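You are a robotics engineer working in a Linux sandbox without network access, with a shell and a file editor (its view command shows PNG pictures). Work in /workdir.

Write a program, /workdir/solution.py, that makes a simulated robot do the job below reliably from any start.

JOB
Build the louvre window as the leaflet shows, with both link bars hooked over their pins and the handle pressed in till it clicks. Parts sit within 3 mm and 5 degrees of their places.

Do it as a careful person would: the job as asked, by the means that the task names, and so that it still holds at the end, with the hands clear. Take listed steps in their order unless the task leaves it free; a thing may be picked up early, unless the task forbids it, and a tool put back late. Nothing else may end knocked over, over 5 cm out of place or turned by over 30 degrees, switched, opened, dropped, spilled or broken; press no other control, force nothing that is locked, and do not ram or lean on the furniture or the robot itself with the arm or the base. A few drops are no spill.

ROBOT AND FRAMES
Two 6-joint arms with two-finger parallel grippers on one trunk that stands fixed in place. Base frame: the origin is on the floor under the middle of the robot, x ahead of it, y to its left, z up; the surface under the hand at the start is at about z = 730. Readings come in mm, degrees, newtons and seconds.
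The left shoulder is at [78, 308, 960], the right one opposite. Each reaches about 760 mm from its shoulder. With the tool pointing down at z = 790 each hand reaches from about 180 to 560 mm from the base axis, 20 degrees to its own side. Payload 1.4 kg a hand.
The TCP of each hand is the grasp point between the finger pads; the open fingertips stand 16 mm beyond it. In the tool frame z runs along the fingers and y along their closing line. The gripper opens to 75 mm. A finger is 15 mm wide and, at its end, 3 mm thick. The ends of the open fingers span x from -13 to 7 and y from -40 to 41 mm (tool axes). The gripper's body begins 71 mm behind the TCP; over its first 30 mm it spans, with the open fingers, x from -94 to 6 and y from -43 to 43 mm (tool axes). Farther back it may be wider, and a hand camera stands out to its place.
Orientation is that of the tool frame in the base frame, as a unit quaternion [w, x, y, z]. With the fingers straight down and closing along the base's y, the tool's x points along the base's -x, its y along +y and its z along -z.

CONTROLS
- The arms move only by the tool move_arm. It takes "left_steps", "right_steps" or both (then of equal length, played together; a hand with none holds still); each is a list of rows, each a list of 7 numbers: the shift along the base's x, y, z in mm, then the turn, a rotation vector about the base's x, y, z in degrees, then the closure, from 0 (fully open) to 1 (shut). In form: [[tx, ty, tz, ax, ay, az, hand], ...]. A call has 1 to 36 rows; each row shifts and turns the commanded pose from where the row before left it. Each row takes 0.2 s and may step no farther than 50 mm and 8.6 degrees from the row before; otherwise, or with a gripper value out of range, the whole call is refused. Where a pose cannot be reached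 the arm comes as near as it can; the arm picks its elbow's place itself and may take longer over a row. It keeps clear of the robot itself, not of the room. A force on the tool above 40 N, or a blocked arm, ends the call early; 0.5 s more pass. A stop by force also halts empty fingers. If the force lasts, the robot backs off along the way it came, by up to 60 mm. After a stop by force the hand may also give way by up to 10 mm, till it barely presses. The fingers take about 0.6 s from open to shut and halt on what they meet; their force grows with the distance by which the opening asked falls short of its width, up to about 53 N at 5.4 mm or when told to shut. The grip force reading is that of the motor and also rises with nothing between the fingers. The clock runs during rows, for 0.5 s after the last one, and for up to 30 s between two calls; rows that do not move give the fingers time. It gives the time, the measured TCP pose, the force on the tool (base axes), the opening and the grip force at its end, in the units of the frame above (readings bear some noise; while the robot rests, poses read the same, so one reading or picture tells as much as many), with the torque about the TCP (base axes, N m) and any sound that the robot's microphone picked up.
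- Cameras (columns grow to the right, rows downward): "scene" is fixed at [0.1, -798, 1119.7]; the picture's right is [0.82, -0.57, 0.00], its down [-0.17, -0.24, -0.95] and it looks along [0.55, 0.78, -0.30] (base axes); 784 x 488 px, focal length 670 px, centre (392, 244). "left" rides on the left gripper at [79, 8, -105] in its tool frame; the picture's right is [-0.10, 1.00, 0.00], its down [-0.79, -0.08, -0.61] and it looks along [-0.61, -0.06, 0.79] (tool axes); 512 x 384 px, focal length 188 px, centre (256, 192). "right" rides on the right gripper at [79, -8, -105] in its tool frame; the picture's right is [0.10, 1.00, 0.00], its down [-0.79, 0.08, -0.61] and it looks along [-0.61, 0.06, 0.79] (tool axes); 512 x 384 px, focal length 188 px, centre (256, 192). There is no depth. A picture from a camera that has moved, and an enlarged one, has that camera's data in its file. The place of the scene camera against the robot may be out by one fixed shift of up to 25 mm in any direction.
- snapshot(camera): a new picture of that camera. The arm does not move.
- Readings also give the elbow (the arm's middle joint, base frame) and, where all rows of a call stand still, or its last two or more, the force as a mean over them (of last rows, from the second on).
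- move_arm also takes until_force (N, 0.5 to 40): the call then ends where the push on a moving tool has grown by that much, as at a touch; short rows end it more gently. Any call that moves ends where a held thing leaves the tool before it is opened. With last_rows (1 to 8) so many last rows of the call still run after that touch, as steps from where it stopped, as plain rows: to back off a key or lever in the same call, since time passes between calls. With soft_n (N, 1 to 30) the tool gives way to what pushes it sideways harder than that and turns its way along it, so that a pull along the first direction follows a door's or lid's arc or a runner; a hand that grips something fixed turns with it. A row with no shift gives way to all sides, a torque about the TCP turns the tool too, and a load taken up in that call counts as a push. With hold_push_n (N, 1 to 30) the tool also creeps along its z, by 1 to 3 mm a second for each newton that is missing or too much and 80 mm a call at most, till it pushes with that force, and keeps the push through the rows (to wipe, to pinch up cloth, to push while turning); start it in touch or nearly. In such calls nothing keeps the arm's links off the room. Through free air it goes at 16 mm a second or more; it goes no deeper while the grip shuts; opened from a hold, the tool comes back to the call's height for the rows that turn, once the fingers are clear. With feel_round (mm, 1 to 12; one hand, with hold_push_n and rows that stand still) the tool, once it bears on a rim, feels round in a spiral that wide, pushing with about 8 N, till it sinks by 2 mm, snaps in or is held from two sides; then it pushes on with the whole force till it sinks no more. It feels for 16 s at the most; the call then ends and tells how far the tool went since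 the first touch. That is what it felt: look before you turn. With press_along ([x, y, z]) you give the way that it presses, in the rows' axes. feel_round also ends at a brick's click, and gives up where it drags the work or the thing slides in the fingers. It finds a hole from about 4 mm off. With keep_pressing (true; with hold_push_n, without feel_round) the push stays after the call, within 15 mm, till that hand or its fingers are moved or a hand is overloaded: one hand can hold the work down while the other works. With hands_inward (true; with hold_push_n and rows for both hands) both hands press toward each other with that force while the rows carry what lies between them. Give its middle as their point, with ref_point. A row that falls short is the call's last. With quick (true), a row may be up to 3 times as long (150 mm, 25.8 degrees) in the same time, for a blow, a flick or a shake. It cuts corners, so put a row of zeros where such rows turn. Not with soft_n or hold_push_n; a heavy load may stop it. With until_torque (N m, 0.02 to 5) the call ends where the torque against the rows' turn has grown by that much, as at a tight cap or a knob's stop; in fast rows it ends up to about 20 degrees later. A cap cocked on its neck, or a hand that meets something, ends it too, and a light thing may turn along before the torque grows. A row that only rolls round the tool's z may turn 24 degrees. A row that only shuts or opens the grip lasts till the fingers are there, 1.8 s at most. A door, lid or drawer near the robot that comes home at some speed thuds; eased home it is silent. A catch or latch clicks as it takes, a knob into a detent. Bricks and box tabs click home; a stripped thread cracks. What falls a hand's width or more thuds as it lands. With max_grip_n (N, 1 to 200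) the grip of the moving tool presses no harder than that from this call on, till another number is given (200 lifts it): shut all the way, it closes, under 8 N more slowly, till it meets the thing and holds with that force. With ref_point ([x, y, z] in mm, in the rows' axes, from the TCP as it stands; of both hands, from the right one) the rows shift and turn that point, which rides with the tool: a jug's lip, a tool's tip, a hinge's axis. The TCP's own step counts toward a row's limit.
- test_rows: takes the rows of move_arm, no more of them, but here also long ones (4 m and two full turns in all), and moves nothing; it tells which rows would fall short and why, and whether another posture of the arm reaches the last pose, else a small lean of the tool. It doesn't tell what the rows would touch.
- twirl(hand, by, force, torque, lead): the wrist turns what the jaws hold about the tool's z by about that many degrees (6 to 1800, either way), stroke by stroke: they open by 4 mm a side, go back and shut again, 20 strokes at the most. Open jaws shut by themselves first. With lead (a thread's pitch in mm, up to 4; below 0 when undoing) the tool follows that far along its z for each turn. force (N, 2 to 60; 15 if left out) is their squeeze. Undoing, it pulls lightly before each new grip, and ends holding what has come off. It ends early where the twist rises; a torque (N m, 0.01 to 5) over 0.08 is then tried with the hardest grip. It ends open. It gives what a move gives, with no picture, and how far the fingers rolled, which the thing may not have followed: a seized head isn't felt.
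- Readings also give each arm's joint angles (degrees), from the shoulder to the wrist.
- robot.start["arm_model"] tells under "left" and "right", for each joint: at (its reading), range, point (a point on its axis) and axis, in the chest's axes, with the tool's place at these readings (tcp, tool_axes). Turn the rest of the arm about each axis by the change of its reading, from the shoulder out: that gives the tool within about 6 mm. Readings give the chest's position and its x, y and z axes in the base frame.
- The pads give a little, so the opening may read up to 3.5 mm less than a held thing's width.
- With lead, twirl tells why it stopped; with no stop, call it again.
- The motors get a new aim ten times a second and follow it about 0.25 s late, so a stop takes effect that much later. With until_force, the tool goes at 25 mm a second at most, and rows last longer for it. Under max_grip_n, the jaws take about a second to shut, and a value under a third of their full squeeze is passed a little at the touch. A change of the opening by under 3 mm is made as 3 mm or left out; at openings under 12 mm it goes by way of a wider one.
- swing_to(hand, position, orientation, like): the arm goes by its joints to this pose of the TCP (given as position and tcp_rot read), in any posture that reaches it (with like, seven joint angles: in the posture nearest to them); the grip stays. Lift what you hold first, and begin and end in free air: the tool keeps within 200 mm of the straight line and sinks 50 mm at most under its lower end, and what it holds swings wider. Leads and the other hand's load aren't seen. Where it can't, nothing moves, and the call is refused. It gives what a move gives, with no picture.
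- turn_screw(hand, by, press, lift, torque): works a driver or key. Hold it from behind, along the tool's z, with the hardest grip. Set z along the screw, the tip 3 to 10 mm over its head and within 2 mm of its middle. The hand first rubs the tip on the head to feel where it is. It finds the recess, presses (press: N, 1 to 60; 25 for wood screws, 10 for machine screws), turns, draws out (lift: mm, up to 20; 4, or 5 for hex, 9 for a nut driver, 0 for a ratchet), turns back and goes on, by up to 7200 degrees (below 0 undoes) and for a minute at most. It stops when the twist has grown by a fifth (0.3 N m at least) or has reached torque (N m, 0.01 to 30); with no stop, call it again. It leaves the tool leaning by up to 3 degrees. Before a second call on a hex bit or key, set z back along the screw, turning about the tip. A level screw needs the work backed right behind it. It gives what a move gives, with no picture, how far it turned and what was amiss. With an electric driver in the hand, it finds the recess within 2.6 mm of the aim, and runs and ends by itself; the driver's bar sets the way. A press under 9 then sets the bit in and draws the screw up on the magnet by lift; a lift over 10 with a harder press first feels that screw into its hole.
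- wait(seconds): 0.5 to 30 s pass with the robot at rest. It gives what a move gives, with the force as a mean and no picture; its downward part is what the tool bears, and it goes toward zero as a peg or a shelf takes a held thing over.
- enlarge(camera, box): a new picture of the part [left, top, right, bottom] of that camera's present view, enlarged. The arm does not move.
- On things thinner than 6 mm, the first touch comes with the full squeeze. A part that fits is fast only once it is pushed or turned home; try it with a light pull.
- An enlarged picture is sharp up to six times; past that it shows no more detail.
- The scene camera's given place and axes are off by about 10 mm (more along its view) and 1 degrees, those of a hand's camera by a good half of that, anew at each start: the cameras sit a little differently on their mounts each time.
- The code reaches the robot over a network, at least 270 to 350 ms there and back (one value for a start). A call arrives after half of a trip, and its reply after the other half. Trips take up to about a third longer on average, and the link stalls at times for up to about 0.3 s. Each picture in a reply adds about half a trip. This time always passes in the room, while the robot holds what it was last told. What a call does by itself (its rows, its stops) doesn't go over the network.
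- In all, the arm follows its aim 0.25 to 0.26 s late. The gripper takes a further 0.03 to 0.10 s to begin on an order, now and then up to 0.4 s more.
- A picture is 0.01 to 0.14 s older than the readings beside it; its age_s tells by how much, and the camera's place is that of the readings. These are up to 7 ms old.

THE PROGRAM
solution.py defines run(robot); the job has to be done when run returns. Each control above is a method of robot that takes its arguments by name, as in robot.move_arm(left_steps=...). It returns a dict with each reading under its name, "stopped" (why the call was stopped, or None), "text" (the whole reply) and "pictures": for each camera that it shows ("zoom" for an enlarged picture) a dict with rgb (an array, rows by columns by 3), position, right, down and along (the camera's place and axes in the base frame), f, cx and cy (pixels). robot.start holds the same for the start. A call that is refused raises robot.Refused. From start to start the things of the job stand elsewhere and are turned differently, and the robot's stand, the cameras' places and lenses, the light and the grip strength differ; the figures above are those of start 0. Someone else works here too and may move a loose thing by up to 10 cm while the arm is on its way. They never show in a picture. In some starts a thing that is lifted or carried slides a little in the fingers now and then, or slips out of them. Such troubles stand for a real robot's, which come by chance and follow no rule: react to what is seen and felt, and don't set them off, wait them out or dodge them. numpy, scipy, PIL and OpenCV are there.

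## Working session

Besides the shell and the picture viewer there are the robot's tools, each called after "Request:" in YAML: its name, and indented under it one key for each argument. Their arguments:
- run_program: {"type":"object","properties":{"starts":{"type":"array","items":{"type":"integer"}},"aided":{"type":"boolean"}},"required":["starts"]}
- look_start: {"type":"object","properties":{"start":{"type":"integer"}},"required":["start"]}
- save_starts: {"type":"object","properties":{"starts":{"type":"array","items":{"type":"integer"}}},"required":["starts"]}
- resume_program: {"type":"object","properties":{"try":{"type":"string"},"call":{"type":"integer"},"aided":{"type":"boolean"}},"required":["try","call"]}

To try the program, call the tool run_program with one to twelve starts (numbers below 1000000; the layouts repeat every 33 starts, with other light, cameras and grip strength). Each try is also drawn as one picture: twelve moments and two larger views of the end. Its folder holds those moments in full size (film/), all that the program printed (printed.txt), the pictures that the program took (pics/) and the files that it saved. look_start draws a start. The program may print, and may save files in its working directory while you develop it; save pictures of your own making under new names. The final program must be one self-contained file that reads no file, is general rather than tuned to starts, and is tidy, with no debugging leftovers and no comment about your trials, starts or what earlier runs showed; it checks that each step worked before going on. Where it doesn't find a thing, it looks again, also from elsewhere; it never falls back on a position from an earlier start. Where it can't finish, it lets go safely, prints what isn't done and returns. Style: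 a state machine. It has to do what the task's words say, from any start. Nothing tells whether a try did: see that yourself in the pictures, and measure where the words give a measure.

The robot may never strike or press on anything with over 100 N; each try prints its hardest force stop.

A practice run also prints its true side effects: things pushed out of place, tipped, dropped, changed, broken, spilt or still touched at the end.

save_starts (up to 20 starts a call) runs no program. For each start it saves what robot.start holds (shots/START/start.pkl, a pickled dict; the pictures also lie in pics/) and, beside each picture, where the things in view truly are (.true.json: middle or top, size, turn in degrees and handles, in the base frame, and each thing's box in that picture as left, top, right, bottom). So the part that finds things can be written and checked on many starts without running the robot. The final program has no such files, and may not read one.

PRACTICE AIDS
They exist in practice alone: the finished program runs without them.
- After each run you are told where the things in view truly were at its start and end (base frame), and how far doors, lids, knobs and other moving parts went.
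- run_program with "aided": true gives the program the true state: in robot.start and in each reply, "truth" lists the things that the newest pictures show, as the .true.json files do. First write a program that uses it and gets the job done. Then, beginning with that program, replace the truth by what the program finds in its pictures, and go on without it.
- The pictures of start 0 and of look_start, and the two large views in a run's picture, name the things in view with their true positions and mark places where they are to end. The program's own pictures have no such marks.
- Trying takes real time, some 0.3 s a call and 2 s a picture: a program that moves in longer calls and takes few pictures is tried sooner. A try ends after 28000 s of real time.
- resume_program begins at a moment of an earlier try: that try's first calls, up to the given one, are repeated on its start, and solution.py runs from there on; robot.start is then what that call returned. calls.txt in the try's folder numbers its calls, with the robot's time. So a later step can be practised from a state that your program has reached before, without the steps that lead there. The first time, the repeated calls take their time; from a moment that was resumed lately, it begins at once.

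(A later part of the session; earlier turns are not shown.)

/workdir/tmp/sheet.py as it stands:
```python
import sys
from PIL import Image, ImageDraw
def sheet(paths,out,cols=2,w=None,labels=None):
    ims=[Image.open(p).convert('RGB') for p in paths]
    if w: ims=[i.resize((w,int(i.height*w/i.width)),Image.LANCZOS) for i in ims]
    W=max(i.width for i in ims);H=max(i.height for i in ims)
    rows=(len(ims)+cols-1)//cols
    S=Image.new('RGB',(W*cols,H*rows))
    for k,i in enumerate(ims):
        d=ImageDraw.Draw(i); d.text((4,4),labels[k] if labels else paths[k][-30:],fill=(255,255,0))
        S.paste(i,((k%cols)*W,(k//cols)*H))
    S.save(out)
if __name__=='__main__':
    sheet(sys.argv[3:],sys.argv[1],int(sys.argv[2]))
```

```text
truly, at the end (base frame, mm): louvre frame middle [425.0, 123.0, 761.0], turned -88.0 degrees; glass slat middle [462.0, 450.0, 786.0], turned 0.0 degrees; glass slat middle [462.0, 395.0, 786.0], turned 0.0 degrees; glass slat middle [462.0, 340.0, 786.0], turned 0.0 degrees; slat clip middle [421.0, 230.0, 780.0], turned 92.0 degrees; slat clip middle [333.0, 227.0, 780.0], turned 91.0 degrees; slat clip middle [509.0, 232.0, 780.0], turned 92.0 degrees; slat clip middle [427.0, 17.0, 780.0], turned -88.0 degrees; slat clip middle [515.0, 19.0, 780.0], turned -88.0 degrees; link bar middle [462.0, -197.0, 748.0], turned -90.0 degrees; link bar middle [462.0, -237.0, 748.0], turned -90.0 degrees; louvre handle middle [554.0, -107.0, 776.0], turned 90.0 degrees; blue mailer left inner wall middle [357.0, -395.0, 731.0], turned to 0.0 degrees (shut 90.0, open 0.0); blue mailer left wall top middle [357.0, -425.0, 731.0], turned to 0.0 degrees (shut 90.0, open 0.0); blue mailer left front ear middle [274.0, -463.0, 731.0], turned to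 -0.0 degrees (shut 90.0, open 0.0); blue mailer left outer wall middle [357.0, -456.0, 731.0], turned to -0.0 degrees (shut 90.0, open 0.0)
truly, parts that move: blue mailer left inner wall turns from 90 (shut) to 0 (open) degrees: 0 at the start, 0 to 0 on the way, 0 at the end; blue mailer left wall top turns from 90 (shut) to 0 (open) degrees: 0 at the start, 0 to 0 on the way, 0 at the end; blue mailer left outer wall turns from 90 (shut) to 0 (open) degrees: -0 at the start, -0 to -0 on the way, -0 at the end; blue mailer left front ear turns from 90 (shut) to 0 (open) degrees: -0 at the start, -0 to -0 on the way, -0 at the end; blue mailer left back ear turns from 90 (shut) to 0 (open) degrees: 0 at the start, 0 to 0 on the way, 0 at the end; blue mailer left lid wing turns from 90 (shut) to 0 (open) degrees: 0 at the start, 0 to 0 on the way, 0 at the end; blue mailer back wall turns from 90 (shut) to 0 (open) degrees: -0 at the start, -0 to -0 on the way, -0 at the end; blue mailer tuck flap turns from 90 (shut) to 0 (open) degrees: -0 at the start, -0 to -0 on the way, -0 at the end
Not done: a clip in the jamb with the bush
Not done: a slat
Not done: a slat
Not done: a slat
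Not done: a link bar
Not done: a link bar
Not done: the handle

start 1112: the program ran to its end; ended at 1060 s after 460 calls; force stops 0; side effects: none; picture: runs/044_start1112/film.png
truly, at the start (base frame, mm): louvre frame middle [407.0, 51.0, 761.0], turned -94.0 degrees; glass slat middle [462.0, 350.0, 786.0], turned 0.0 degrees; glass slat middle [462.0, 295.0, 786.0], turned 0.0 degrees; glass slat middle [462.0, 240.0, 786.0], turned 0.0 degrees; slat clip middle [287.0, -171.0, 738.0], turned -10.0 degrees; slat clip middle [579.0, -168.0, 743.0], turned -132.0 degrees; slat clip middle [294.0, -380.0, 738.0], turned 124.0 degrees; slat clip middle [587.0, -396.0, 738.0], turned 116.0 degrees; slat clip middle [290.0, -248.0, 738.0], turned -86.0 degrees; slat clip middle [462.0, -198.0, 744.0], turned -1.0 degrees; link bar middle [462.0, -297.0, 748.0], turned -90.0 degrees; link bar middle [462.0, -337.0, 748.0], turned -90.0 degrees; louvre handle middle [554.0, -207.0, 776.0], turned 90.0 degrees; green plug middle [280.0, 679.0, 738.0], turned 0.0 degrees; blue mailer left inner wall middle [357.0, -495.0, 731.0], turned to 0.0 degrees (shut 90.0, open 0.0); blue mailer left wall top middle [357.0, -526.0, 731.0], turned to 0.0 degrees (shut 90.0, open 0.0)
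truly, at the end (base frame, mm): louvre frame middle [407.0, 51.0, 761.0], turned -94.0 degrees; glass slat middle [495.0, 46.0, 789.0], turned -94.0 degrees; glass slat middle [320.0, 57.0, 789.0], turned -93.0 degrees; glass slat middle [407.0, 51.0, 789.0], turned -93.0 degrees; slat clip middle [488.0, -61.0, 780.0], turned -94.0 degrees; slat clip middle [313.0, -50.0, 780.0], turned -94.0 degrees; slat clip middle [400.0, -55.0, 780.0], turned -94.0 degrees; slat clip middle [414.0, 157.0, 780.0], turned 86.0 degrees; slat clip middle [502.0, 152.0, 780.0], turned 86.0 degrees; slat clip middle [326.0, 163.0, 780.0], turned 87.0 degrees; link bar middle [400.0, -64.0, 809.0], turned -94.0 degrees; link bar middle [415.0, 166.0, 809.0], turned -93.0 degrees; louvre handle middle [355.0, -85.0, 815.0], turned 137.0 degrees; blue mailer left inner wall middle [357.0, -495.0, 731.0], turned to 0.0 degrees (shut 90.0, open 0.0); blue mailer left wall top middle [357.0, -526.0, 731.0], turned to 0.0 degrees (shut 90.0, open 0.0); blue mailer left outer wall middle [357.0, -556.0, 731.0], turned to -0.0 degrees (shut 90.0, open 0.0)
truly, parts that move: blue mailer left inner wall turns from 90 (shut) to 0 (open) degrees: 0 at the start, 0 to 0 on the way, 0 at the end; blue mailer left wall top turns from 90 (shut) to 0 (open) degrees: 0 at the start, 0 to 0 on the way, 0 at the end; blue mailer left front ear turns from 90 (shut) to 0 (open) degrees: -0 at the start, -0 to -0 on the way, -0 at the end; blue mailer left back ear turns from 90 (shut) to 0 (open) degrees: 0 at the start, 0 to 0 on the way, 0 at the end; blue mailer left outer wall turns from 90 (shut) to 0 (open) degrees: -0 at the start, -0 to -0 on the way, -0 at the end; blue mailer left lid wing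 turns from 90 (shut) to 0 (open) degrees: 0 at the start, 0 to 0 on the way, 0 at the end; blue mailer front wall turns from 90 (shut) to 0 (open) degrees: 0 at the start, 0 to 0 on the way, 0 at the end; blue mailer back wall turns from 90 (shut) to 0 (open) degrees: -0 at the start, -0 to -0 on the way, -0 at the end
While picking: the part has slipped out

start 1119: the program ran to its end; ended at 1112 s after 484 calls; force stops 0; side effects: none; picture: runs/044_start1119/film.png
truly, at the start (base frame, mm): louvre frame middle [394.0, 140.0, 761.0], turned -95.0 degrees; glass slat middle [412.0, 450.0, 786.0], turned 0.0 degrees; glass slat middle [412.0, 395.0, 786.0], turned 0.0 degrees; glass slat middle [412.0, 340.0, 786.0], turned 0.0 degrees; slat clip middle [280.0, -130.0, 740.0], turned 168.0 degrees; slat clip middle [517.0, -147.0, 744.0], turned -38.0 degrees; slat clip middle [241.0, -189.0, 738.0], turned 39.0 degrees; slat clip middle [385.0, -352.0, 738.0], turned 37.0 degrees; slat clip middle [493.0, -53.0, 742.0], turned 64.0 degrees; slat clip middle [621.0, -141.0, 738.0], turned -164.0 degrees; link bar middle [412.0, -197.0, 748.0], turned -90.0 degrees; link bar middle [412.0, -237.0, 748.0], turned -90.0 degrees; louvre handle middle [504.0, -107.0, 776.0], turned 90.0 degrees; blue mailer left inner wall middle [307.0, -395.0, 731.0], turned to 0.0 degrees (shut 90.0, open 0.0); blue mailer left wall top middle [307.0, -426.0, 731.0], turned to 0.0 degrees (shut 90.0, open 0.0); louvre leaflet middle [685.0, 143.0, 863.0], turned -90.0 degrees
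truly, at the end (base frame, mm): louvre frame middle [394.0, 140.0, 761.0], turned -95.0 degrees; glass slat middle [306.0, 147.0, 789.0], turned -95.0 degrees; glass slat middle [394.0, 140.0, 789.0], turned -95.0 degrees; glass slat middle [482.0, 133.0, 789.0], turned 85.0 degrees; slat clip middle [403.0, 246.0, 780.0], turned 85.0 degrees; slat clip middle [473.0, 27.0, 780.0], turned -95.0 degrees; slat clip middle [315.0, 253.0, 780.0], turned 85.0 degrees; slat clip middle [491.0, 239.0, 780.0], turned 85.0 degrees; slat clip middle [298.0, 41.0, 780.0], turned -95.0 degrees; slat clip middle [386.0, 34.0, 780.0], turned -95.0 degrees; link bar middle [404.0, 255.0, 809.0], turned -95.0 degrees; link bar middle [385.0, 25.0, 809.0], turned -95.0 degrees; louvre handle middle [339.0, 5.0, 815.0], turned 134.0 degrees; blue mailer left inner wall middle [307.0, -395.0, 731.0], turned to 0.0 degrees (shut 90.0, open 0.0); blue mailer left wall top middle [307.0, -426.0, 731.0], turned to 0.0 degrees (shut 90.0, open 0.0); blue mailer left outer wall middle [307.0, -456.0, 731.0], turned to -0.0 degrees (shut 90.0, open 0.0)
truly, parts that move: blue mailer left inner wall turns from 90 (shut) to 0 (open) degrees: 0 at the start, 0 to 0 on the way, 0 at the end; blue mailer left wall top turns from 90 (shut) to 0 (open) degrees: 0 at the start, 0 to 0 on the way, 0 at the end; blue mailer left outer wall turns from 90 (shut) to 0 (open) degrees: -0 at the start, -0 to -0 on the way, -0 at the end; blue mailer left lid wing turns from 90 (shut) to 0 (open) degrees: 0 at the start, 0 to 0 on the way, 0 at the end; blue mailer left back ear turns from 90 (shut) to 0 (open) degrees: 0 at the start, 0 to 0 on the way, 0 at the end; blue mailer tuck flap turns from 90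 (shut) to 0 (open) degrees: -0 at the start, -0 to -0 on the way, -0 at the end; blue mailer left front ear turns from 90 (shut) to 0 (open) degrees: -0 at the start, -0 to -0 on the way, -0 at the end

start 1090: the program ran to its end; ended at 1186 s after 524 calls; force stops 0; side effects: none; picture: runs/044_start1090/film.png
truly, at the start (base frame, mm): louvre frame middle [453.0, 34.0, 761.0], turned -83.0 degrees; glass slat middle [512.0, 350.0, 786.0], turned 0.0 degrees; glass slat middle [512.0, 295.0, 786.0], turned 0.0 degrees; glass slat middle [512.0, 240.0, 786.0], turned 0.0 degrees; slat clip middle [573.0, -198.0, 744.0], turned 179.0 degrees; slat clip middle [508.0, -460.0, 738.0], turned 174.0 degrees; slat clip middle [322.0, -225.0, 738.0], turned -81.0 degrees; slat clip middle [444.0, -372.0, 738.0], turned 72.0 degrees; slat clip middle [629.0, -258.0, 742.0], turned 121.0 degrees; slat clip middle [461.0, -205.0, 749.0], turned -89.0 degrees; link bar middle [512.0, -297.0, 748.0], turned -90.0 degrees; link bar middle [512.0, -337.0, 748.0], turned -90.0 degrees; louvre handle middle [604.0, -207.0, 776.0], turned 90.0 degrees; blue mailer left front ear middle [324.0, -563.0, 731.0], turned to -0.0 degrees (shut 90.0, open 0.0); blue mailer left inner wall middle [407.0, -495.0, 731.0], turned to 0.0 degrees (shut 90.0, open 0.0); blue mailer left wall top middle [407.0, -526.0, 731.0], turned to 0.0 degrees (shut 90.0, open 0.0)
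truly, at the end (base frame, mm): louvre frame middle [453.0, 34.0, 761.0], turned -83.0 degrees; glass slat middle [540.0, 44.0, 789.0], turned -84.0 degrees; glass slat middle [453.0, 34.0, 789.0], turned -84.0 degrees; glass slat middle [365.0, 23.0, 789.0], turned -84.0 degrees; slat clip middle [552.0, -62.0, 780.0], turned -83.0 degrees; slat clip middle [378.0, -82.0, 780.0], turned -83.0 degrees; slat clip middle [528.0, 150.0, 780.0], turned 97.0 degrees; slat clip middle [441.0, 140.0, 780.0], turned 97.0 degrees; slat clip middle [465.0, -72.0, 780.0], turned -83.0 degrees; slat clip middle [354.0, 130.0, 780.0], turned 97.0 degrees; link bar middle [466.0, -81.0, 809.0], turned -83.0 degrees; link bar middle [441.0, 149.0, 809.0], turned -83.0 degrees; louvre handle middle [425.0, -109.0, 815.0], turned 107.0 degrees; blue mailer left inner wall middle [407.0, -495.0, 731.0], turned to 0.0 degrees (shut 90.0, open 0.0); blue mailer left front ear middle [324.0, -563.0, 731.0], turned to -0.0 degrees (shut 90.0, open 0.0); blue mailer left wall top middle [407.0, -526.0, 731.0], turned to 0.0 degrees (shut 90.0, open 0.0)
truly, parts that move: blue mailer left front ear turns from 90 (shut) to 0 (open) degrees: -0 at the start, -0 to -0 on the way, -0 at the end; blue mailer left inner wall turns from 90 (shut) to 0 (open) degrees: 0 at the start, 0 to 0 on the way, 0 at the end; blue mailer left wall top turns from 90 (shut) to 0 (open) degrees: 0 at the start, 0 to 0 on the way, 0 at the end; blue mailer left back ear turns from 90 (shut) to 0 (open) degrees: 0 at the start, 0 to 0 on the way, 0 at the end; blue mailer left lid wing turns from 90 (shut) to 0 (open) degrees: 0 at the start, 0 to 0 on the way, 0 at the end; blue mailer left outer wall turns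 from 90 (shut) to 0 (open) degrees: -0 at the start, -0 to -0 on the way, -0 at the end
While passing: the part has slipped out
While picking: the fingers did not close on the part as they should
While picking: the clip is not where it was

start 1100: the program ran to its end; ended at 1170 s after 503 calls; force stops 0; side effects: none; picture: runs/044_start1100/film.png
truly, at the start (base frame, mm): louvre frame middle [430.0, 86.0, 761.0], turned -82.0 degrees; glass slat middle [462.0, 400.0, 786.0], turned 0.0 degrees; glass slat middle [462.0, 345.0, 786.0], turned 0.0 degrees; glass slat middle [462.0, 290.0, 786.0], turned 0.0 degrees; slat clip middle [472.0, -325.0, 738.0], turned 84.0 degrees; slat clip middle [290.0, -337.0, 738.0], turned -2.0 degrees; slat clip middle [285.0, -240.0, 738.0], turned 124.0 degrees; slat clip middle [546.0, -222.0, 741.0], turned 80.0 degrees; slat clip middle [294.0, -138.0, 738.0], turned 105.0 degrees; slat clip middle [599.0, -188.0, 742.0], turned 97.0 degrees; link bar middle [462.0, -247.0, 748.0], turned -90.0 degrees; link bar middle [462.0, -287.0, 748.0], turned -90.0 degrees; louvre handle middle [554.0, -157.0, 776.0], turned 90.0 degrees; blue mailer left inner wall middle [357.0, -445.0, 731.0], turned to 0.0 degrees (shut 90.0, open 0.0); green plug middle [280.0, 729.0, 738.0], turned 0.0 degrees; blue mailer left wall top middle [357.0, -476.0, 731.0], turned to 0.0 degrees (shut 90.0, open 0.0)
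truly, at the end (base frame, mm): louvre frame middle [430.0, 86.0, 761.0], turned -82.0 degrees; glass slat middle [343.0, 73.0, 789.0], turned -82.0 degrees; glass slat middle [430.0, 86.0, 789.0], turned -82.0 degrees; glass slat middle [517.0, 98.0, 789.0], turned -82.0 degrees; slat clip middle [414.0, 191.0, 780.0], turned 98.0 degrees; slat clip middle [532.0, -7.0, 780.0], turned -81.0 degrees; slat clip middle [501.0, 204.0, 780.0], turned 98.0 degrees; slat clip middle [358.0, -32.0, 780.0], turned -82.0 degrees; slat clip middle [445.0, -20.0, 780.0], turned -82.0 degrees; link bar middle [414.0, 200.0, 809.0], turned -82.0 degrees; link bar middle [446.0, -29.0, 809.0], turned -82.0 degrees; louvre handle middle [406.0, -58.0, 815.0], turned 129.0 degrees; blue mailer left inner wall middle [357.0, -445.0, 731.0], turned to 0.0 degrees (shut 90.0, open 0.0); blue mailer left wall top middle [357.0, -476.0, 731.0], turned to 0.0 degrees (shut 90.0, open 0.0); blue mailer left outer wall middle [357.0, -506.0, 731.0], turned to -0.0 degrees (shut 90.0, open 0.0); blue mailer left front ear middle [274.0, -513.0, 731.0], turned to -0.0 degrees (shut 90.0, open 0.0)
truly, parts that move: blue mailer left inner wall turns from 90 (shut) to 0 (open) degrees: 0 at the start, 0 to 0 on the way, 0 at the end; blue mailer left wall top turns from 90 (shut) to 0 (open) degrees: 0 at the start, 0 to 0 on the way, 0 at the end; blue mailer left front ear turns from 90 (shut) to 0 (open) degrees: -0 at the start, -0 to -0 on the way, -0 at the end; blue mailer left outer wall turns from 90 (shut) to 0 (open) degrees: -0 at the start, -0 to -0 on the way, -0 at the end; blue mailer left back ear turns from 90 (shut) to 0 (open) degrees: 0 at the start, 0 to 0 on the way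, 0 at the end; blue mailer left lid wing turns from 90 (shut) to 0 (open) degrees: 0 at the start, 0 to 0 on the way, 0 at the end
While picking: the clip is not where it was
While passing: the part has slipped out
While picking: the fingers did not close on the part as they should
While passing: the clip can't be made out in the hand

start 1105: the program ran to its end; ended at 1163 s after 489 calls; force stops 0; side effects: none; picture: runs/044_start1105/film.png
truly, at the start (base frame, mm): louvre frame middle [447.0, 109.0, 761.0], turned 179.0 degrees; glass slat middle [462.0, 400.0, 786.0], turned 0.0 degrees; glass slat middle [462.0, 345.0, 786.0], turned 0.0 degrees; glass slat middle [462.0, 290.0, 786.0], turned 0.0 degrees; slat clip middle [297.0, -133.0, 738.0], turned -99.0 degrees; slat clip middle [445.0, -401.0, 738.0], turned -2.0 degrees; slat clip middle [331.0, -219.0, 740.0], turned 165.0 degrees; slat clip middle [551.0, -90.0, 740.0], turned -74.0 degrees; slat clip middle [544.0, -358.0, 738.0], turned 102.0 degrees; slat clip middle [304.0, -86.0, 738.0], turned 86.0 degrees; link bar middle [462.0, -247.0, 748.0], turned -90.0 degrees; link bar middle [462.0, -287.0, 748.0], turned -90.0 degrees; louvre handle middle [554.0, -157.0, 776.0], turned 90.0 degrees; blue mailer left front ear middle [274.0, -513.0, 731.0], turned to -0.0 degrees (shut 90.0, open 0.0); blue mailer left inner wall middle [357.0, -445.0, 731.0], turned to 0.0 degrees (shut 90.0, open 0.0); blue mailer left wall top middle [357.0, -476.0, 731.0], turned to 0.0 degrees (shut 90.0, open 0.0)
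truly, at the end (base frame, mm): louvre frame middle [447.0, 109.0, 761.0], turned 179.0 degrees; glass slat middle [450.0, 197.0, 789.0], turned -1.0 degrees; glass slat middle [446.0, 22.0, 789.0], turned -1.0 degrees; glass slat middle [447.0, 110.0, 789.0], turned -1.0 degrees; slat clip middle [342.0, 199.0, 780.0], turned 179.0 degrees; slat clip middle [556.0, 195.0, 780.0], turned -1.0 degrees; slat clip middle [340.0, 111.0, 780.0], turned 179.0 degrees; slat clip middle [552.0, 19.0, 780.0], turned -1.0 degrees; slat clip middle [339.0, 23.0, 780.0], turned 179.0 degrees; link bar middle [563.0, 108.0, 809.0], turned -1.0 degrees; link bar middle [333.0, 111.0, 809.0], turned -1.0 degrees; louvre handle middle [309.0, 156.0, 815.0], turned 149.0 degrees; blue mailer left inner wall middle [356.0, -445.0, 731.0], turned to 0.0 degrees (shut 90.0, open 0.0); blue mailer left wall top middle [356.0, -476.0, 731.0], turned to 0.0 degrees (shut 90.0, open 0.0); blue mailer left front ear middle [274.0, -513.0, 731.0], turned to -0.0 degrees (shut 90.0, open 0.0); blue mailer left outer wall middle [356.0, -507.0, 731.0], turned to 0.0 degrees (shut 90.0, open 0.0)
truly, parts that move: blue mailer left front ear turns from 90 (shut) to 0 (open) degrees: -0 at the start, -0 to -0 on the way, -0 at the end; blue mailer left inner wall turns from 90 (shut) to 0 (open) degrees: 0 at the start, 0 to 0 on the way, 0 at the end; blue mailer left wall top turns from 90 (shut) to 0 (open) degrees: 0 at the start, 0 to 0 on the way, 0 at the end; blue mailer left back ear turns from 90 (shut) to 0 (open) degrees: 0 at the start, 0 to 0 on the way, 0 at the end; blue mailer left lid wing turns from 90 (shut) to 0 (open) degrees: 0 at the start, 0 to 0 on the way, 0 at the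 end; blue mailer front wall turns from 90 (shut) to 0 (open) degrees: 0 at the start, 0 to 0 on the way, 0 at the end; blue mailer left outer wall turns from 90 (shut) to 0 (open) degrees: -0 at the start, -0 to -0 on the way, 0 at the end; blue mailer lid turns from 90 (shut) to 0 (open) degrees: -0 at the start, -0 to -0 on the way, 0 at the end
While picking: the part has slipped out

start 1116: the program ran to its end; ended at 1247 s after 501 calls; force stops 0; side effects: none; picture: runs/044_start1116/film.png
truly, at the start (base frame, mm): louvre frame middle [398.0, 165.0, 761.0], turned 93.0 degrees; glass slat middle [412.0, 450.0, 786.0], turned 0.0 degrees; glass slat middle [412.0, 395.0, 786.0], turned 0.0 degrees; glass slat middle [412.0, 340.0, 786.0], turned 0.0 degrees; slat clip middle [629.0, -172.0, 738.0], turned -136.0 degrees; slat clip middle [472.0, -184.0, 773.0], turned -74.0 degrees; slat clip middle [232.0, -198.0, 738.0], turned 96.0 degrees; slat clip middle [494.0, -335.0, 738.0], turned -25.0 degrees; slat clip middle [304.0, -311.0, 738.0], turned -86.0 degrees; slat clip middle [245.0, -85.0, 738.0], turned 154.0 degrees; link bar middle [412.0, -198.0, 748.0], turned -90.0 degrees; link bar middle [412.0, -237.0, 748.0], turned -90.0 degrees; louvre handle middle [504.0, -107.0, 776.0], turned 90.0 degrees; blue mailer left wall top middle [307.0, -426.0, 731.0], turned to 0.0 degrees (shut 90.0, open 0.0); blue mailer left outer wall middle [307.0, -456.0, 731.0], turned to -0.0 degrees (shut 90.0, open 0.0); blue mailer left inner wall middle [307.0, -395.0, 731.0], turned to 0.0 degrees (shut 90.0, open 0.0)
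truly, at the end (base frame, mm): louvre frame middle [398.0, 165.0, 761.0], turned 93.0 degrees; glass slat middle [485.0, 169.0, 789.0], turned 93.0 degrees; glass slat middle [398.0, 164.0, 789.0], turned -87.0 degrees; glass slat middle [309.0, 160.0, 789.0], turned -87.0 degrees; slat clip middle [480.0, 276.0, 780.0], turned 93.0 degrees; slat clip middle [315.0, 54.0, 780.0], turned -87.0 degrees; slat clip middle [392.0, 271.0, 780.0], turned 93.0 degrees; slat clip middle [491.0, 63.0, 780.0], turned -87.0 degrees; slat clip middle [403.0, 58.0, 780.0], turned -87.0 degrees; slat clip middle [304.0, 267.0, 780.0], turned 93.0 degrees; link bar middle [403.0, 49.0, 809.0], turned -87.0 degrees; link bar middle [392.0, 280.0, 809.0], turned 93.0 degrees; louvre handle middle [434.0, 306.0, 815.0], turned 127.0 degrees; blue mailer left inner wall middle [307.0, -395.0, 731.0], turned to 0.0 degrees (shut 90.0, open 0.0); blue mailer left wall top middle [307.0, -426.0, 731.0], turned to 0.0 degrees (shut 90.0, open 0.0); blue mailer left outer wall middle [307.0, -456.0, 731.0], turned to -0.0 degrees (shut 90.0, open 0.0)
truly, parts that move: blue mailer left wall top turns from 90 (shut) to 0 (open) degrees: 0 at the start, 0 to 0 on the way, 0 at the end; blue mailer left outer wall turns from 90 (shut) to 0 (open) degrees: -0 at the start, -0 to -0 on the way, -0 at the end; blue mailer left inner wall turns from 90 (shut) to 0 (open) degrees: 0 at the start, 0 to 0 on the way, 0 at the end; blue mailer left front ear turns from 90 (shut) to 0 (open) degrees: -0 at the start, -0 to -0 on the way, -0 at the end; blue mailer front wall turns from 90 (shut) to 0 (open) degrees: 0 at the start, 0 to 0 on the way, 0 at the end; blue mailer left back ear turns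 from 90 (shut) to 0 (open) degrees: 0 at the start, 0 to 0 on the way, 0 at the end; blue mailer left lid wing turns from 90 (shut) to 0 (open) degrees: 0 at the start, 0 to 0 on the way, 0 at the end; blue mailer tuck flap turns from 90 (shut) to 0 (open) degrees: -0 at the start, -0 to -0 on the way, -0 at the end
While passing: the clip can't be made out in the hand

start 1121: the program ran to its end; ended at 1301 s after 563 calls; force stops 0; side effects: none; picture: runs/044_start1121/film.png
truly, at the start (base frame, mm): louvre frame middle [479.0, -64.0, 761.0], turned -88.0 degrees; glass slat middle [512.0, 250.0, 786.0], turned 0.0 degrees; glass slat middle [512.0, 195.0, 786.0], turned 0.0 degrees; glass slat middle [512.0, 140.0, 786.0], turned 0.0 degrees; slat clip middle [487.0, -296.0, 781.0], turned 142.0 degrees; slat clip middle [553.0, -518.0, 738.0], turned 34.0 degrees; slat clip middle [645.0, -275.0, 741.0], turned 161.0 degrees; slat clip middle [522.0, -294.0, 752.0], turned -87.0 degrees; slat clip middle [342.0, -320.0, 738.0], turned -141.0 degrees; slat clip middle [641.0, -364.0, 741.0], turned 88.0 degrees; link bar middle [512.0, -397.0, 748.0], turned -90.0 degrees; link bar middle [512.0, -437.0, 748.0], turned -90.0 degrees; louvre handle middle [604.0, -307.0, 776.0], turned 90.0 degrees; blue mailer left front ear middle [324.0, -663.0, 731.0], turned to -0.0 degrees (shut 90.0, open 0.0); blue mailer left inner wall middle [407.0, -595.0, 731.0], turned to 0.0 degrees (shut 90.0, open 0.0); blue mailer left wall top middle [407.0, -626.0, 731.0], turned to 0.0 degrees (shut 90.0, open 0.0)
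truly, at the end (base frame, mm): louvre frame middle [479.0, -65.0, 761.0], turned -88.0 degrees; glass slat middle [478.0, -65.0, 789.0], turned -88.0 degrees; glass slat middle [391.0, -69.0, 789.0], turned -88.0 degrees; glass slat middle [566.0, -63.0, 789.0], turned 92.0 degrees; slat clip middle [395.0, -175.0, 780.0], turned -88.0 degrees; slat clip middle [474.0, 42.0, 780.0], turned 92.0 degrees; slat clip middle [482.0, -171.0, 780.0], turned -88.0 degrees; slat clip middle [570.0, -168.0, 780.0], turned -88.0 degrees; slat clip middle [562.0, 45.0, 780.0], turned 92.0 degrees; link bar middle [475.0, 49.0, 809.0], turned -88.0 degrees; link bar middle [483.0, -181.0, 809.0], turned -88.0 degrees; louvre handle middle [440.0, -205.0, 815.0], turned 104.0 degrees; green plug middle [330.0, 579.0, 738.0], turned 0.0 degrees; blue mailer left inner wall middle [407.0, -595.0, 731.0], turned to 0.0 degrees (shut 90.0, open 0.0); blue mailer left wall top middle [407.0, -626.0, 731.0], turned to 0.0 degrees (shut 90.0, open 0.0); blue mailer left front ear middle [324.0, -663.0, 731.0], turned to -0.0 degrees (shut 90.0, open 0.0)
truly, parts that move: blue mailer left front ear turns from 90 (shut) to 0 (open) degrees: -0 at the start, -0 to -0 on the way, -0 at the end; blue mailer left inner wall turns from 90 (shut) to 0 (open) degrees: 0 at the start, 0 to 0 on the way, 0 at the end; blue mailer left wall top turns from 90 (shut) to 0 (open) degrees: 0 at the start, 0 to 0 on the way, 0 at the end; blue mailer left outer wall turns from 90 (shut) to 0 (open) degrees: -0 at the start, -0 to -0 on the way, -0 at the end; blue mailer left back ear turns from 90 (shut) to 0 (open) degrees: 0 at the start, 0 to 0 on the way, 0 at the end; blue mailer left lid wing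 turns from 90 (shut) to 0 (open) degrees: 0 at the start, 0 to 0 on the way, 0 at the end

start 1102: the program ran to its end; ended at 1442 s after 575 calls; force stops 0; side effects: none; picture: runs/044_start1102/film.png
truly, at the start (base frame, mm): louvre frame middle [315.0, -50.0, 761.0], turned -90.0 degrees; glass slat middle [362.0, 250.0, 786.0], turned 0.0 degrees; glass slat middle [362.0, 195.0, 786.0], turned 0.0 degrees; glass slat middle [362.0, 140.0, 786.0], turned 0.0 degrees; slat clip middle [197.0, -243.0, 738.0], turned -90.0 degrees; slat clip middle [401.0, -372.0, 745.0], turned 95.0 degrees; slat clip middle [467.0, -537.0, 738.0], turned -134.0 degrees; slat clip middle [236.0, -533.0, 746.0], turned 63.0 degrees; slat clip middle [599.0, -310.0, 738.0], turned -148.0 degrees; slat clip middle [522.0, -421.0, 738.0], turned 37.0 degrees; link bar middle [362.0, -398.0, 748.0], turned -90.0 degrees; link bar middle [362.0, -437.0, 748.0], turned -90.0 degrees; louvre handle middle [454.0, -307.0, 776.0], turned 90.0 degrees; blue mailer left inner wall middle [257.0, -595.0, 732.0], turned to 0.0 degrees (shut 90.0, open 0.0); blue mailer left wall top middle [257.0, -626.0, 731.0], turned to 0.0 degrees (shut 90.0, open 0.0); blue mailer left back ear middle [340.0, -663.0, 731.0], turned to 0.0 degrees (shut 90.0, open 0.0)
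truly, at the end (base frame, mm): louvre frame middle [315.0, -50.0, 761.0], turned -90.0 degrees; glass slat middle [315.0, -50.0, 789.0], turned -90.0 degrees; glass slat middle [227.0, -49.0, 789.0], turned -90.0 degrees; glass slat middle [403.0, -51.0, 789.0], turned -90.0 degrees; slat clip middle [227.0, -157.0, 780.0], turned -90.0 degrees; slat clip middle [403.0, -157.0, 780.0], turned -90.0 degrees; slat clip middle [227.0, 57.0, 780.0], turned 90.0 degrees; slat clip middle [315.0, -157.0, 780.0], turned -90.0 degrees; slat clip middle [316.0, 56.0, 780.0], turned 90.0 degrees; slat clip middle [403.0, 56.0, 780.0], turned 90.0 degrees; link bar middle [315.0, -166.0, 809.0], turned -90.0 degrees; link bar middle [315.0, 64.0, 809.0], turned -90.0 degrees; louvre handle middle [271.0, -189.0, 815.0], turned 39.0 degrees; blue mailer left inner wall middle [257.0, -595.0, 732.0], turned to 0.0 degrees (shut 90.0, open 0.0); blue mailer left wall top middle [257.0, -626.0, 731.0], turned to 0.0 degrees (shut 90.0, open 0.0); blue mailer left outer wall middle [257.0, -657.0, 731.0], turned to 0.0 degrees (shut 90.0, open 0.0)
truly, parts that move: blue mailer left inner wall turns from 90 (shut) to 0 (open) degrees: 0 at the start, 0 to 0 on the way, 0 at the end; blue mailer left wall top turns from 90 (shut) to 0 (open) degrees: 0 at the start, 0 to 0 on the way, 0 at the end; blue mailer left back ear turns from 90 (shut) to 0 (open) degrees: 0 at the start, 0 to 0 on the way, 0 at the end; blue mailer left front ear turns from 90 (shut) to 0 (open) degrees: -0 at the start, -0 to -0 on the way, -0 at the end; blue mailer left outer wall turns from 90 (shut) to 0 (open) degrees: 0 at the start, 0 to 0 on the way, 0 at the end; blue mailer back wall turns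 from 90 (shut) to 0 (open) degrees: -0 at the start, -0 to -0 on the way, -0 at the end; blue mailer front wall turns from 90 (shut) to 0 (open) degrees: 0 at the start, 0 to 0 on the way, 0 at the end; blue mailer tuck flap turns from 90 (shut) to 0 (open) degrees: -0 at the start, -0 to -0 on the way, -0 at the end
```

```bash
cd /workdir; cmp solution.py final_044.py && echo same; cat tmp/endv.py; ls runs/044_start1109; ls runs/044_start1109/pics | wc -l; ls runs/044_start1109/film; head -c 1500 runs/044_start1109/calls.txt
```

```text
same
"""endv.py RUN..: the last whole pictures of both hands, side by side -> tmp/s1.png"""
import sys,glob,cv2,numpy as np
rows=[]
for run in sys.argv[1:]:
    ims=[]
    for side in ('left','right'):
        f=sorted(glob.glob('runs/%s/pics/*_%s.png'%(run,side)),key=lambda f:int(f.split('/')[-1].split('_')[0]))[-1]
        im=cv2.imread(f); im=(255*(im/255.)**0.8).astype('uint8'); im=cv2.resize(im,None,fx=1.5,fy=1.5,interpolation=cv2.INTER_CUBIC)[:400]
        cv2.putText(im,f.replace('runs/',''),(4,14),0,.5,(0,255,255),1,cv2.LINE_AA); ims.append(im)
    rows.append(np.hstack(ims))
cv2.imwrite('tmp/s1.png',np.vstack(rows))
calls.txt
film
film.png
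pics
printed.txt
solution.py
398
00_0s.png
01_31s.png
02_114s.png
03_147s.png
04_193s.png
05_243s.png
06_354s.png
07_443s.png
08_558s.png
09_695s.png
10_961s.png
11_1102s.png
1 4.3 s move_arm
2 4.6 s snapshot
3 5.2 s snapshot
4 16.6 s move_arm
5 16.9 s snapshot
6 17.5 s snapshot
7 23.4 s move_arm
8 23.7 s snapshot
9 24.3 s snapshot
10 31.4 s move_arm
11 31.7 s snapshot
12 32.4 s snapshot
13 35.4 s enlarge
14 36.1 s enlarge
15 39.1 s move_arm
16 39.4 s snapshot
17 40.5 s enlarge
18 41.1 s snapshot
19 42.0 s enlarge
20 42.5 s enlarge
21 48.7 s move_arm
22 49.0 s snapshot
23 50.2 s enlarge
24 50.7 s snapshot
25 51.6 s enlarge
26 52.1 s enlarge
27 55.4 s move_arm
28 55.7 s snapshot
29 56.6 s enlarge
30 57.1 s snapshot
31 58.1 s enlarge
32 58.6 s enlarge
33 69.5 s move_arm
34 69.8 s enlarge
35 73.6 s move_arm
36 74.0 s enlarge
37 108.2 s move_arm
38 108.6 s enlarge
39 111.5 s move_arm
40 113.1 s move_arm
41 114.4 s move_arm
42 116.1 s move_arm
43 123.9 s move_arm
44 124.2 s enlarge
45 127.3 s move_arm
46 128.9 s move_arm
47 130.4 s move_arm
48 131.7 s move_arm
49 133.5 s move_arm
50 139.6 s move_arm
51 144.0 s move_arm
52 144.3 s snapshot
53 145.3 s enlarge
54 145.8 s snapshot
55 146.9 s enlarge
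56 150.9 s move_arm
57 153.0 s move_arm
58 155.1 s move_arm
59 157.1 s move_arm
60 157.5 s snapshot
61 158.5 s enlarge
62 159.0 s snapshot
63 160.1 s enlarge
64 163.8 s move_arm
65 165.7 s move_arm
66 167.1 s move_arm
67 169.0 s move_arm
68 170.3 s move_arm
69 171.5 s move_arm
70 173.0 s move_arm
71 173.3 s snapshot
72 174.5 s enlarge
73 175.0 s snapshot
74 176.2 s enlarge
75 179.5 s move_arm
76 192.9 s move_arm
77 193.2 s enlarge
78 196.1 s move_arm
79 198.2 s
```

View /workdir/runs/044_start1109/film.png

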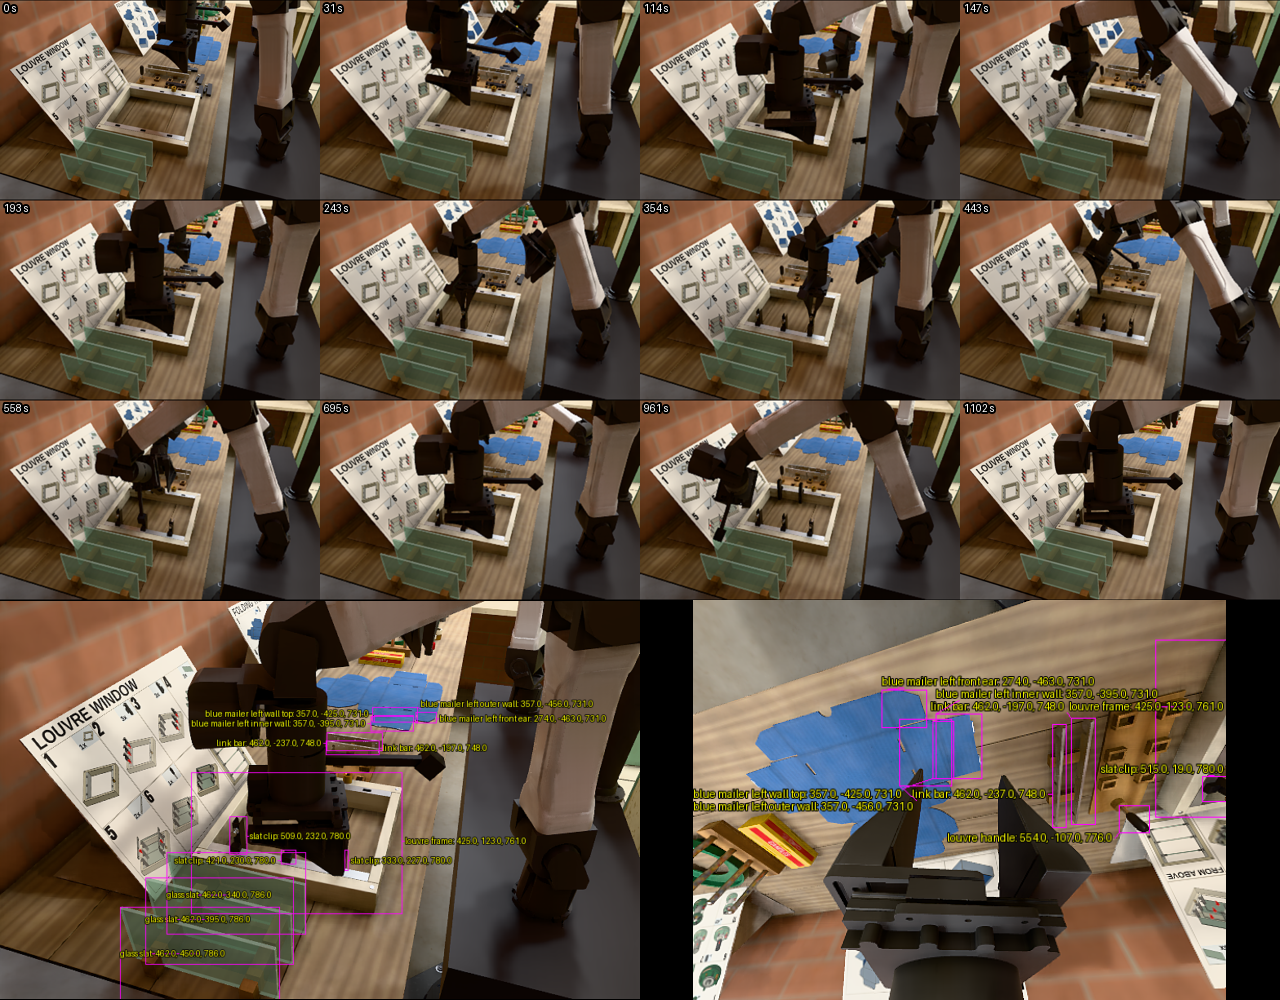

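```bash
cd /workdir; ls runs/044_start1109/pics | grep png | head -40 | tr '\n' ' '; cat runs/044_start1109/printed.txt; python - <<'E'
import cv2,numpy as np
ims=[cv2.imread('runs/044_start1109/film/'+f) for f in ('01_31s.png','02_114s.png','03_147s.png','04_193s.png')]
print([i.shape for i in ims])
ims=[(255*(i/255.)**0.7).astype('uint8') for i in ims]
cv2.imwrite('tmp/s1.png',np.vstack([np.hstack(ims[:2]),np.hstack(ims[2:])]))
E
```

```text
000_left.png 000_right.png 000_scene.png 002_right.png 003_left.png 007_right.png 008_left.png 011_right.png 012_left.png 015_right.png 016_left.png 017_zoom.png 018_zoom.png 021_right.png 022_zoom.png 023_left.png 024_zoom.png 025_zoom.png 028_right.png 029_zoom.png 030_left.png 031_zoom.png 032_zoom.png 035_right.png 036_zoom.png 037_left.png 038_zoom.png 039_zoom.png 042_zoom.png 044_zoom.png 047_zoom.png 055_zoom.png 065_left.png 066_zoom.png 067_right.png 068_zoom.png 075_left.png 076_zoom.png 077_right.png 078_zoom.png Not done: a clip in the jamb with the bush
Not done: a slat
Not done: a slat
Not done: a slat
Not done: a link bar
Not done: a link bar
Not done: the handle
[(400, 640, 3), (400, 640, 3), (400, 640, 3), (400, 640, 3)]
```

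View /workdir/tmp/s1.png

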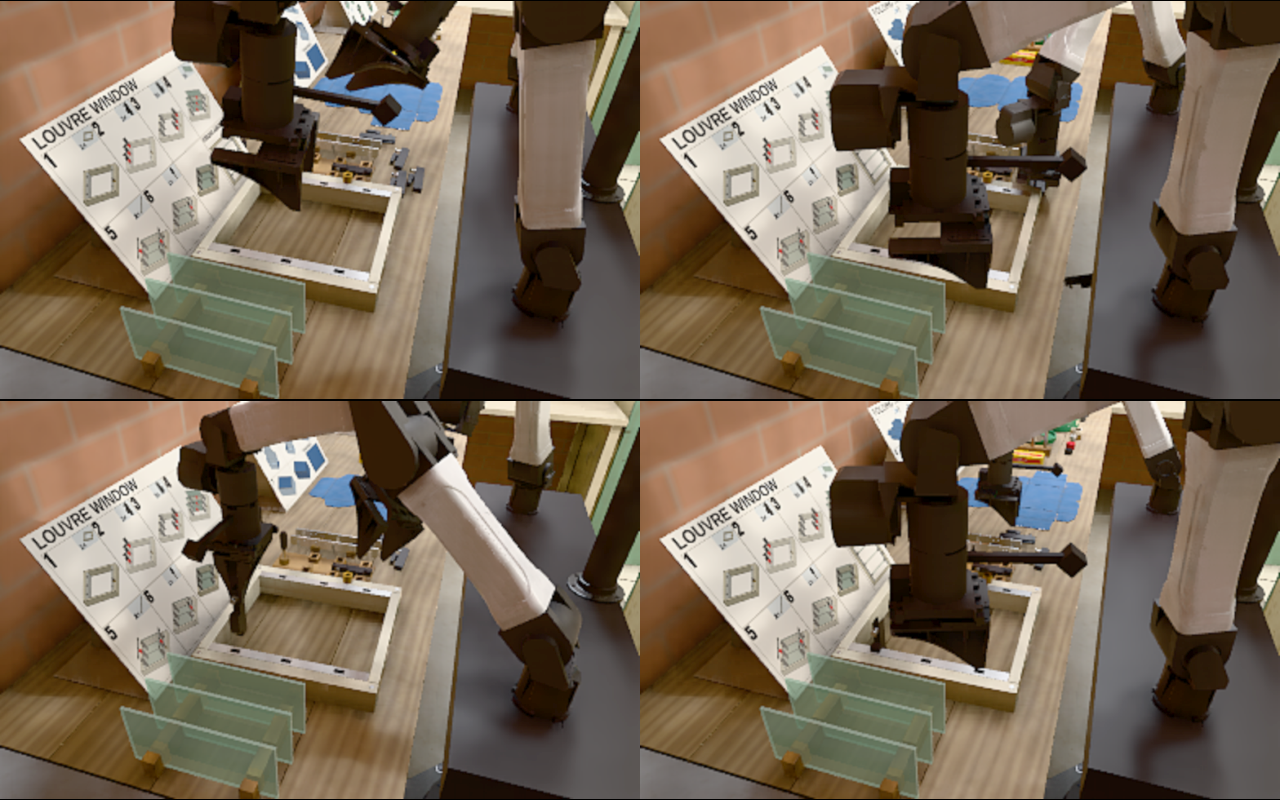

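```bash
cd /workdir; python tmp/sheet.py tmp/s1.png 3 runs/044_start1109/pics/0{42,44,47,55}_zoom.png runs/044_start1109/pics/035_right.png runs/044_start1109/pics/067_right.png; cat runs/044_start1109/pics/047_zoom.json; ls src; wc -l src/*
```

```text
{"position": [308.6, -171.3, 895.2], "right": [-0.9825, -0.1832, 0.0325], "down": [-0.1198, 0.7563, 0.6431], "along": [-0.1424, 0.628, -0.7651], "f": 559.6, "cx": 229.2, "cy": 369.1, "age_s": 0.04}a_geometry.py
b_models.py
c_arm.py
d_vision.py
e_motion.py
f_scene.py
g_plans.py
h_skills.py
i_machine.py
   259 src/a_geometry.py
   104 src/b_models.py
   190 src/c_arm.py
   466 src/d_vision.py
   399 src/e_motion.py
   340 src/f_scene.py
   314 src/g_plans.py
   335 src/h_skills.py
   201 src/i_machine.py
  2608 total
```

View /workdir/tmp/s1.png

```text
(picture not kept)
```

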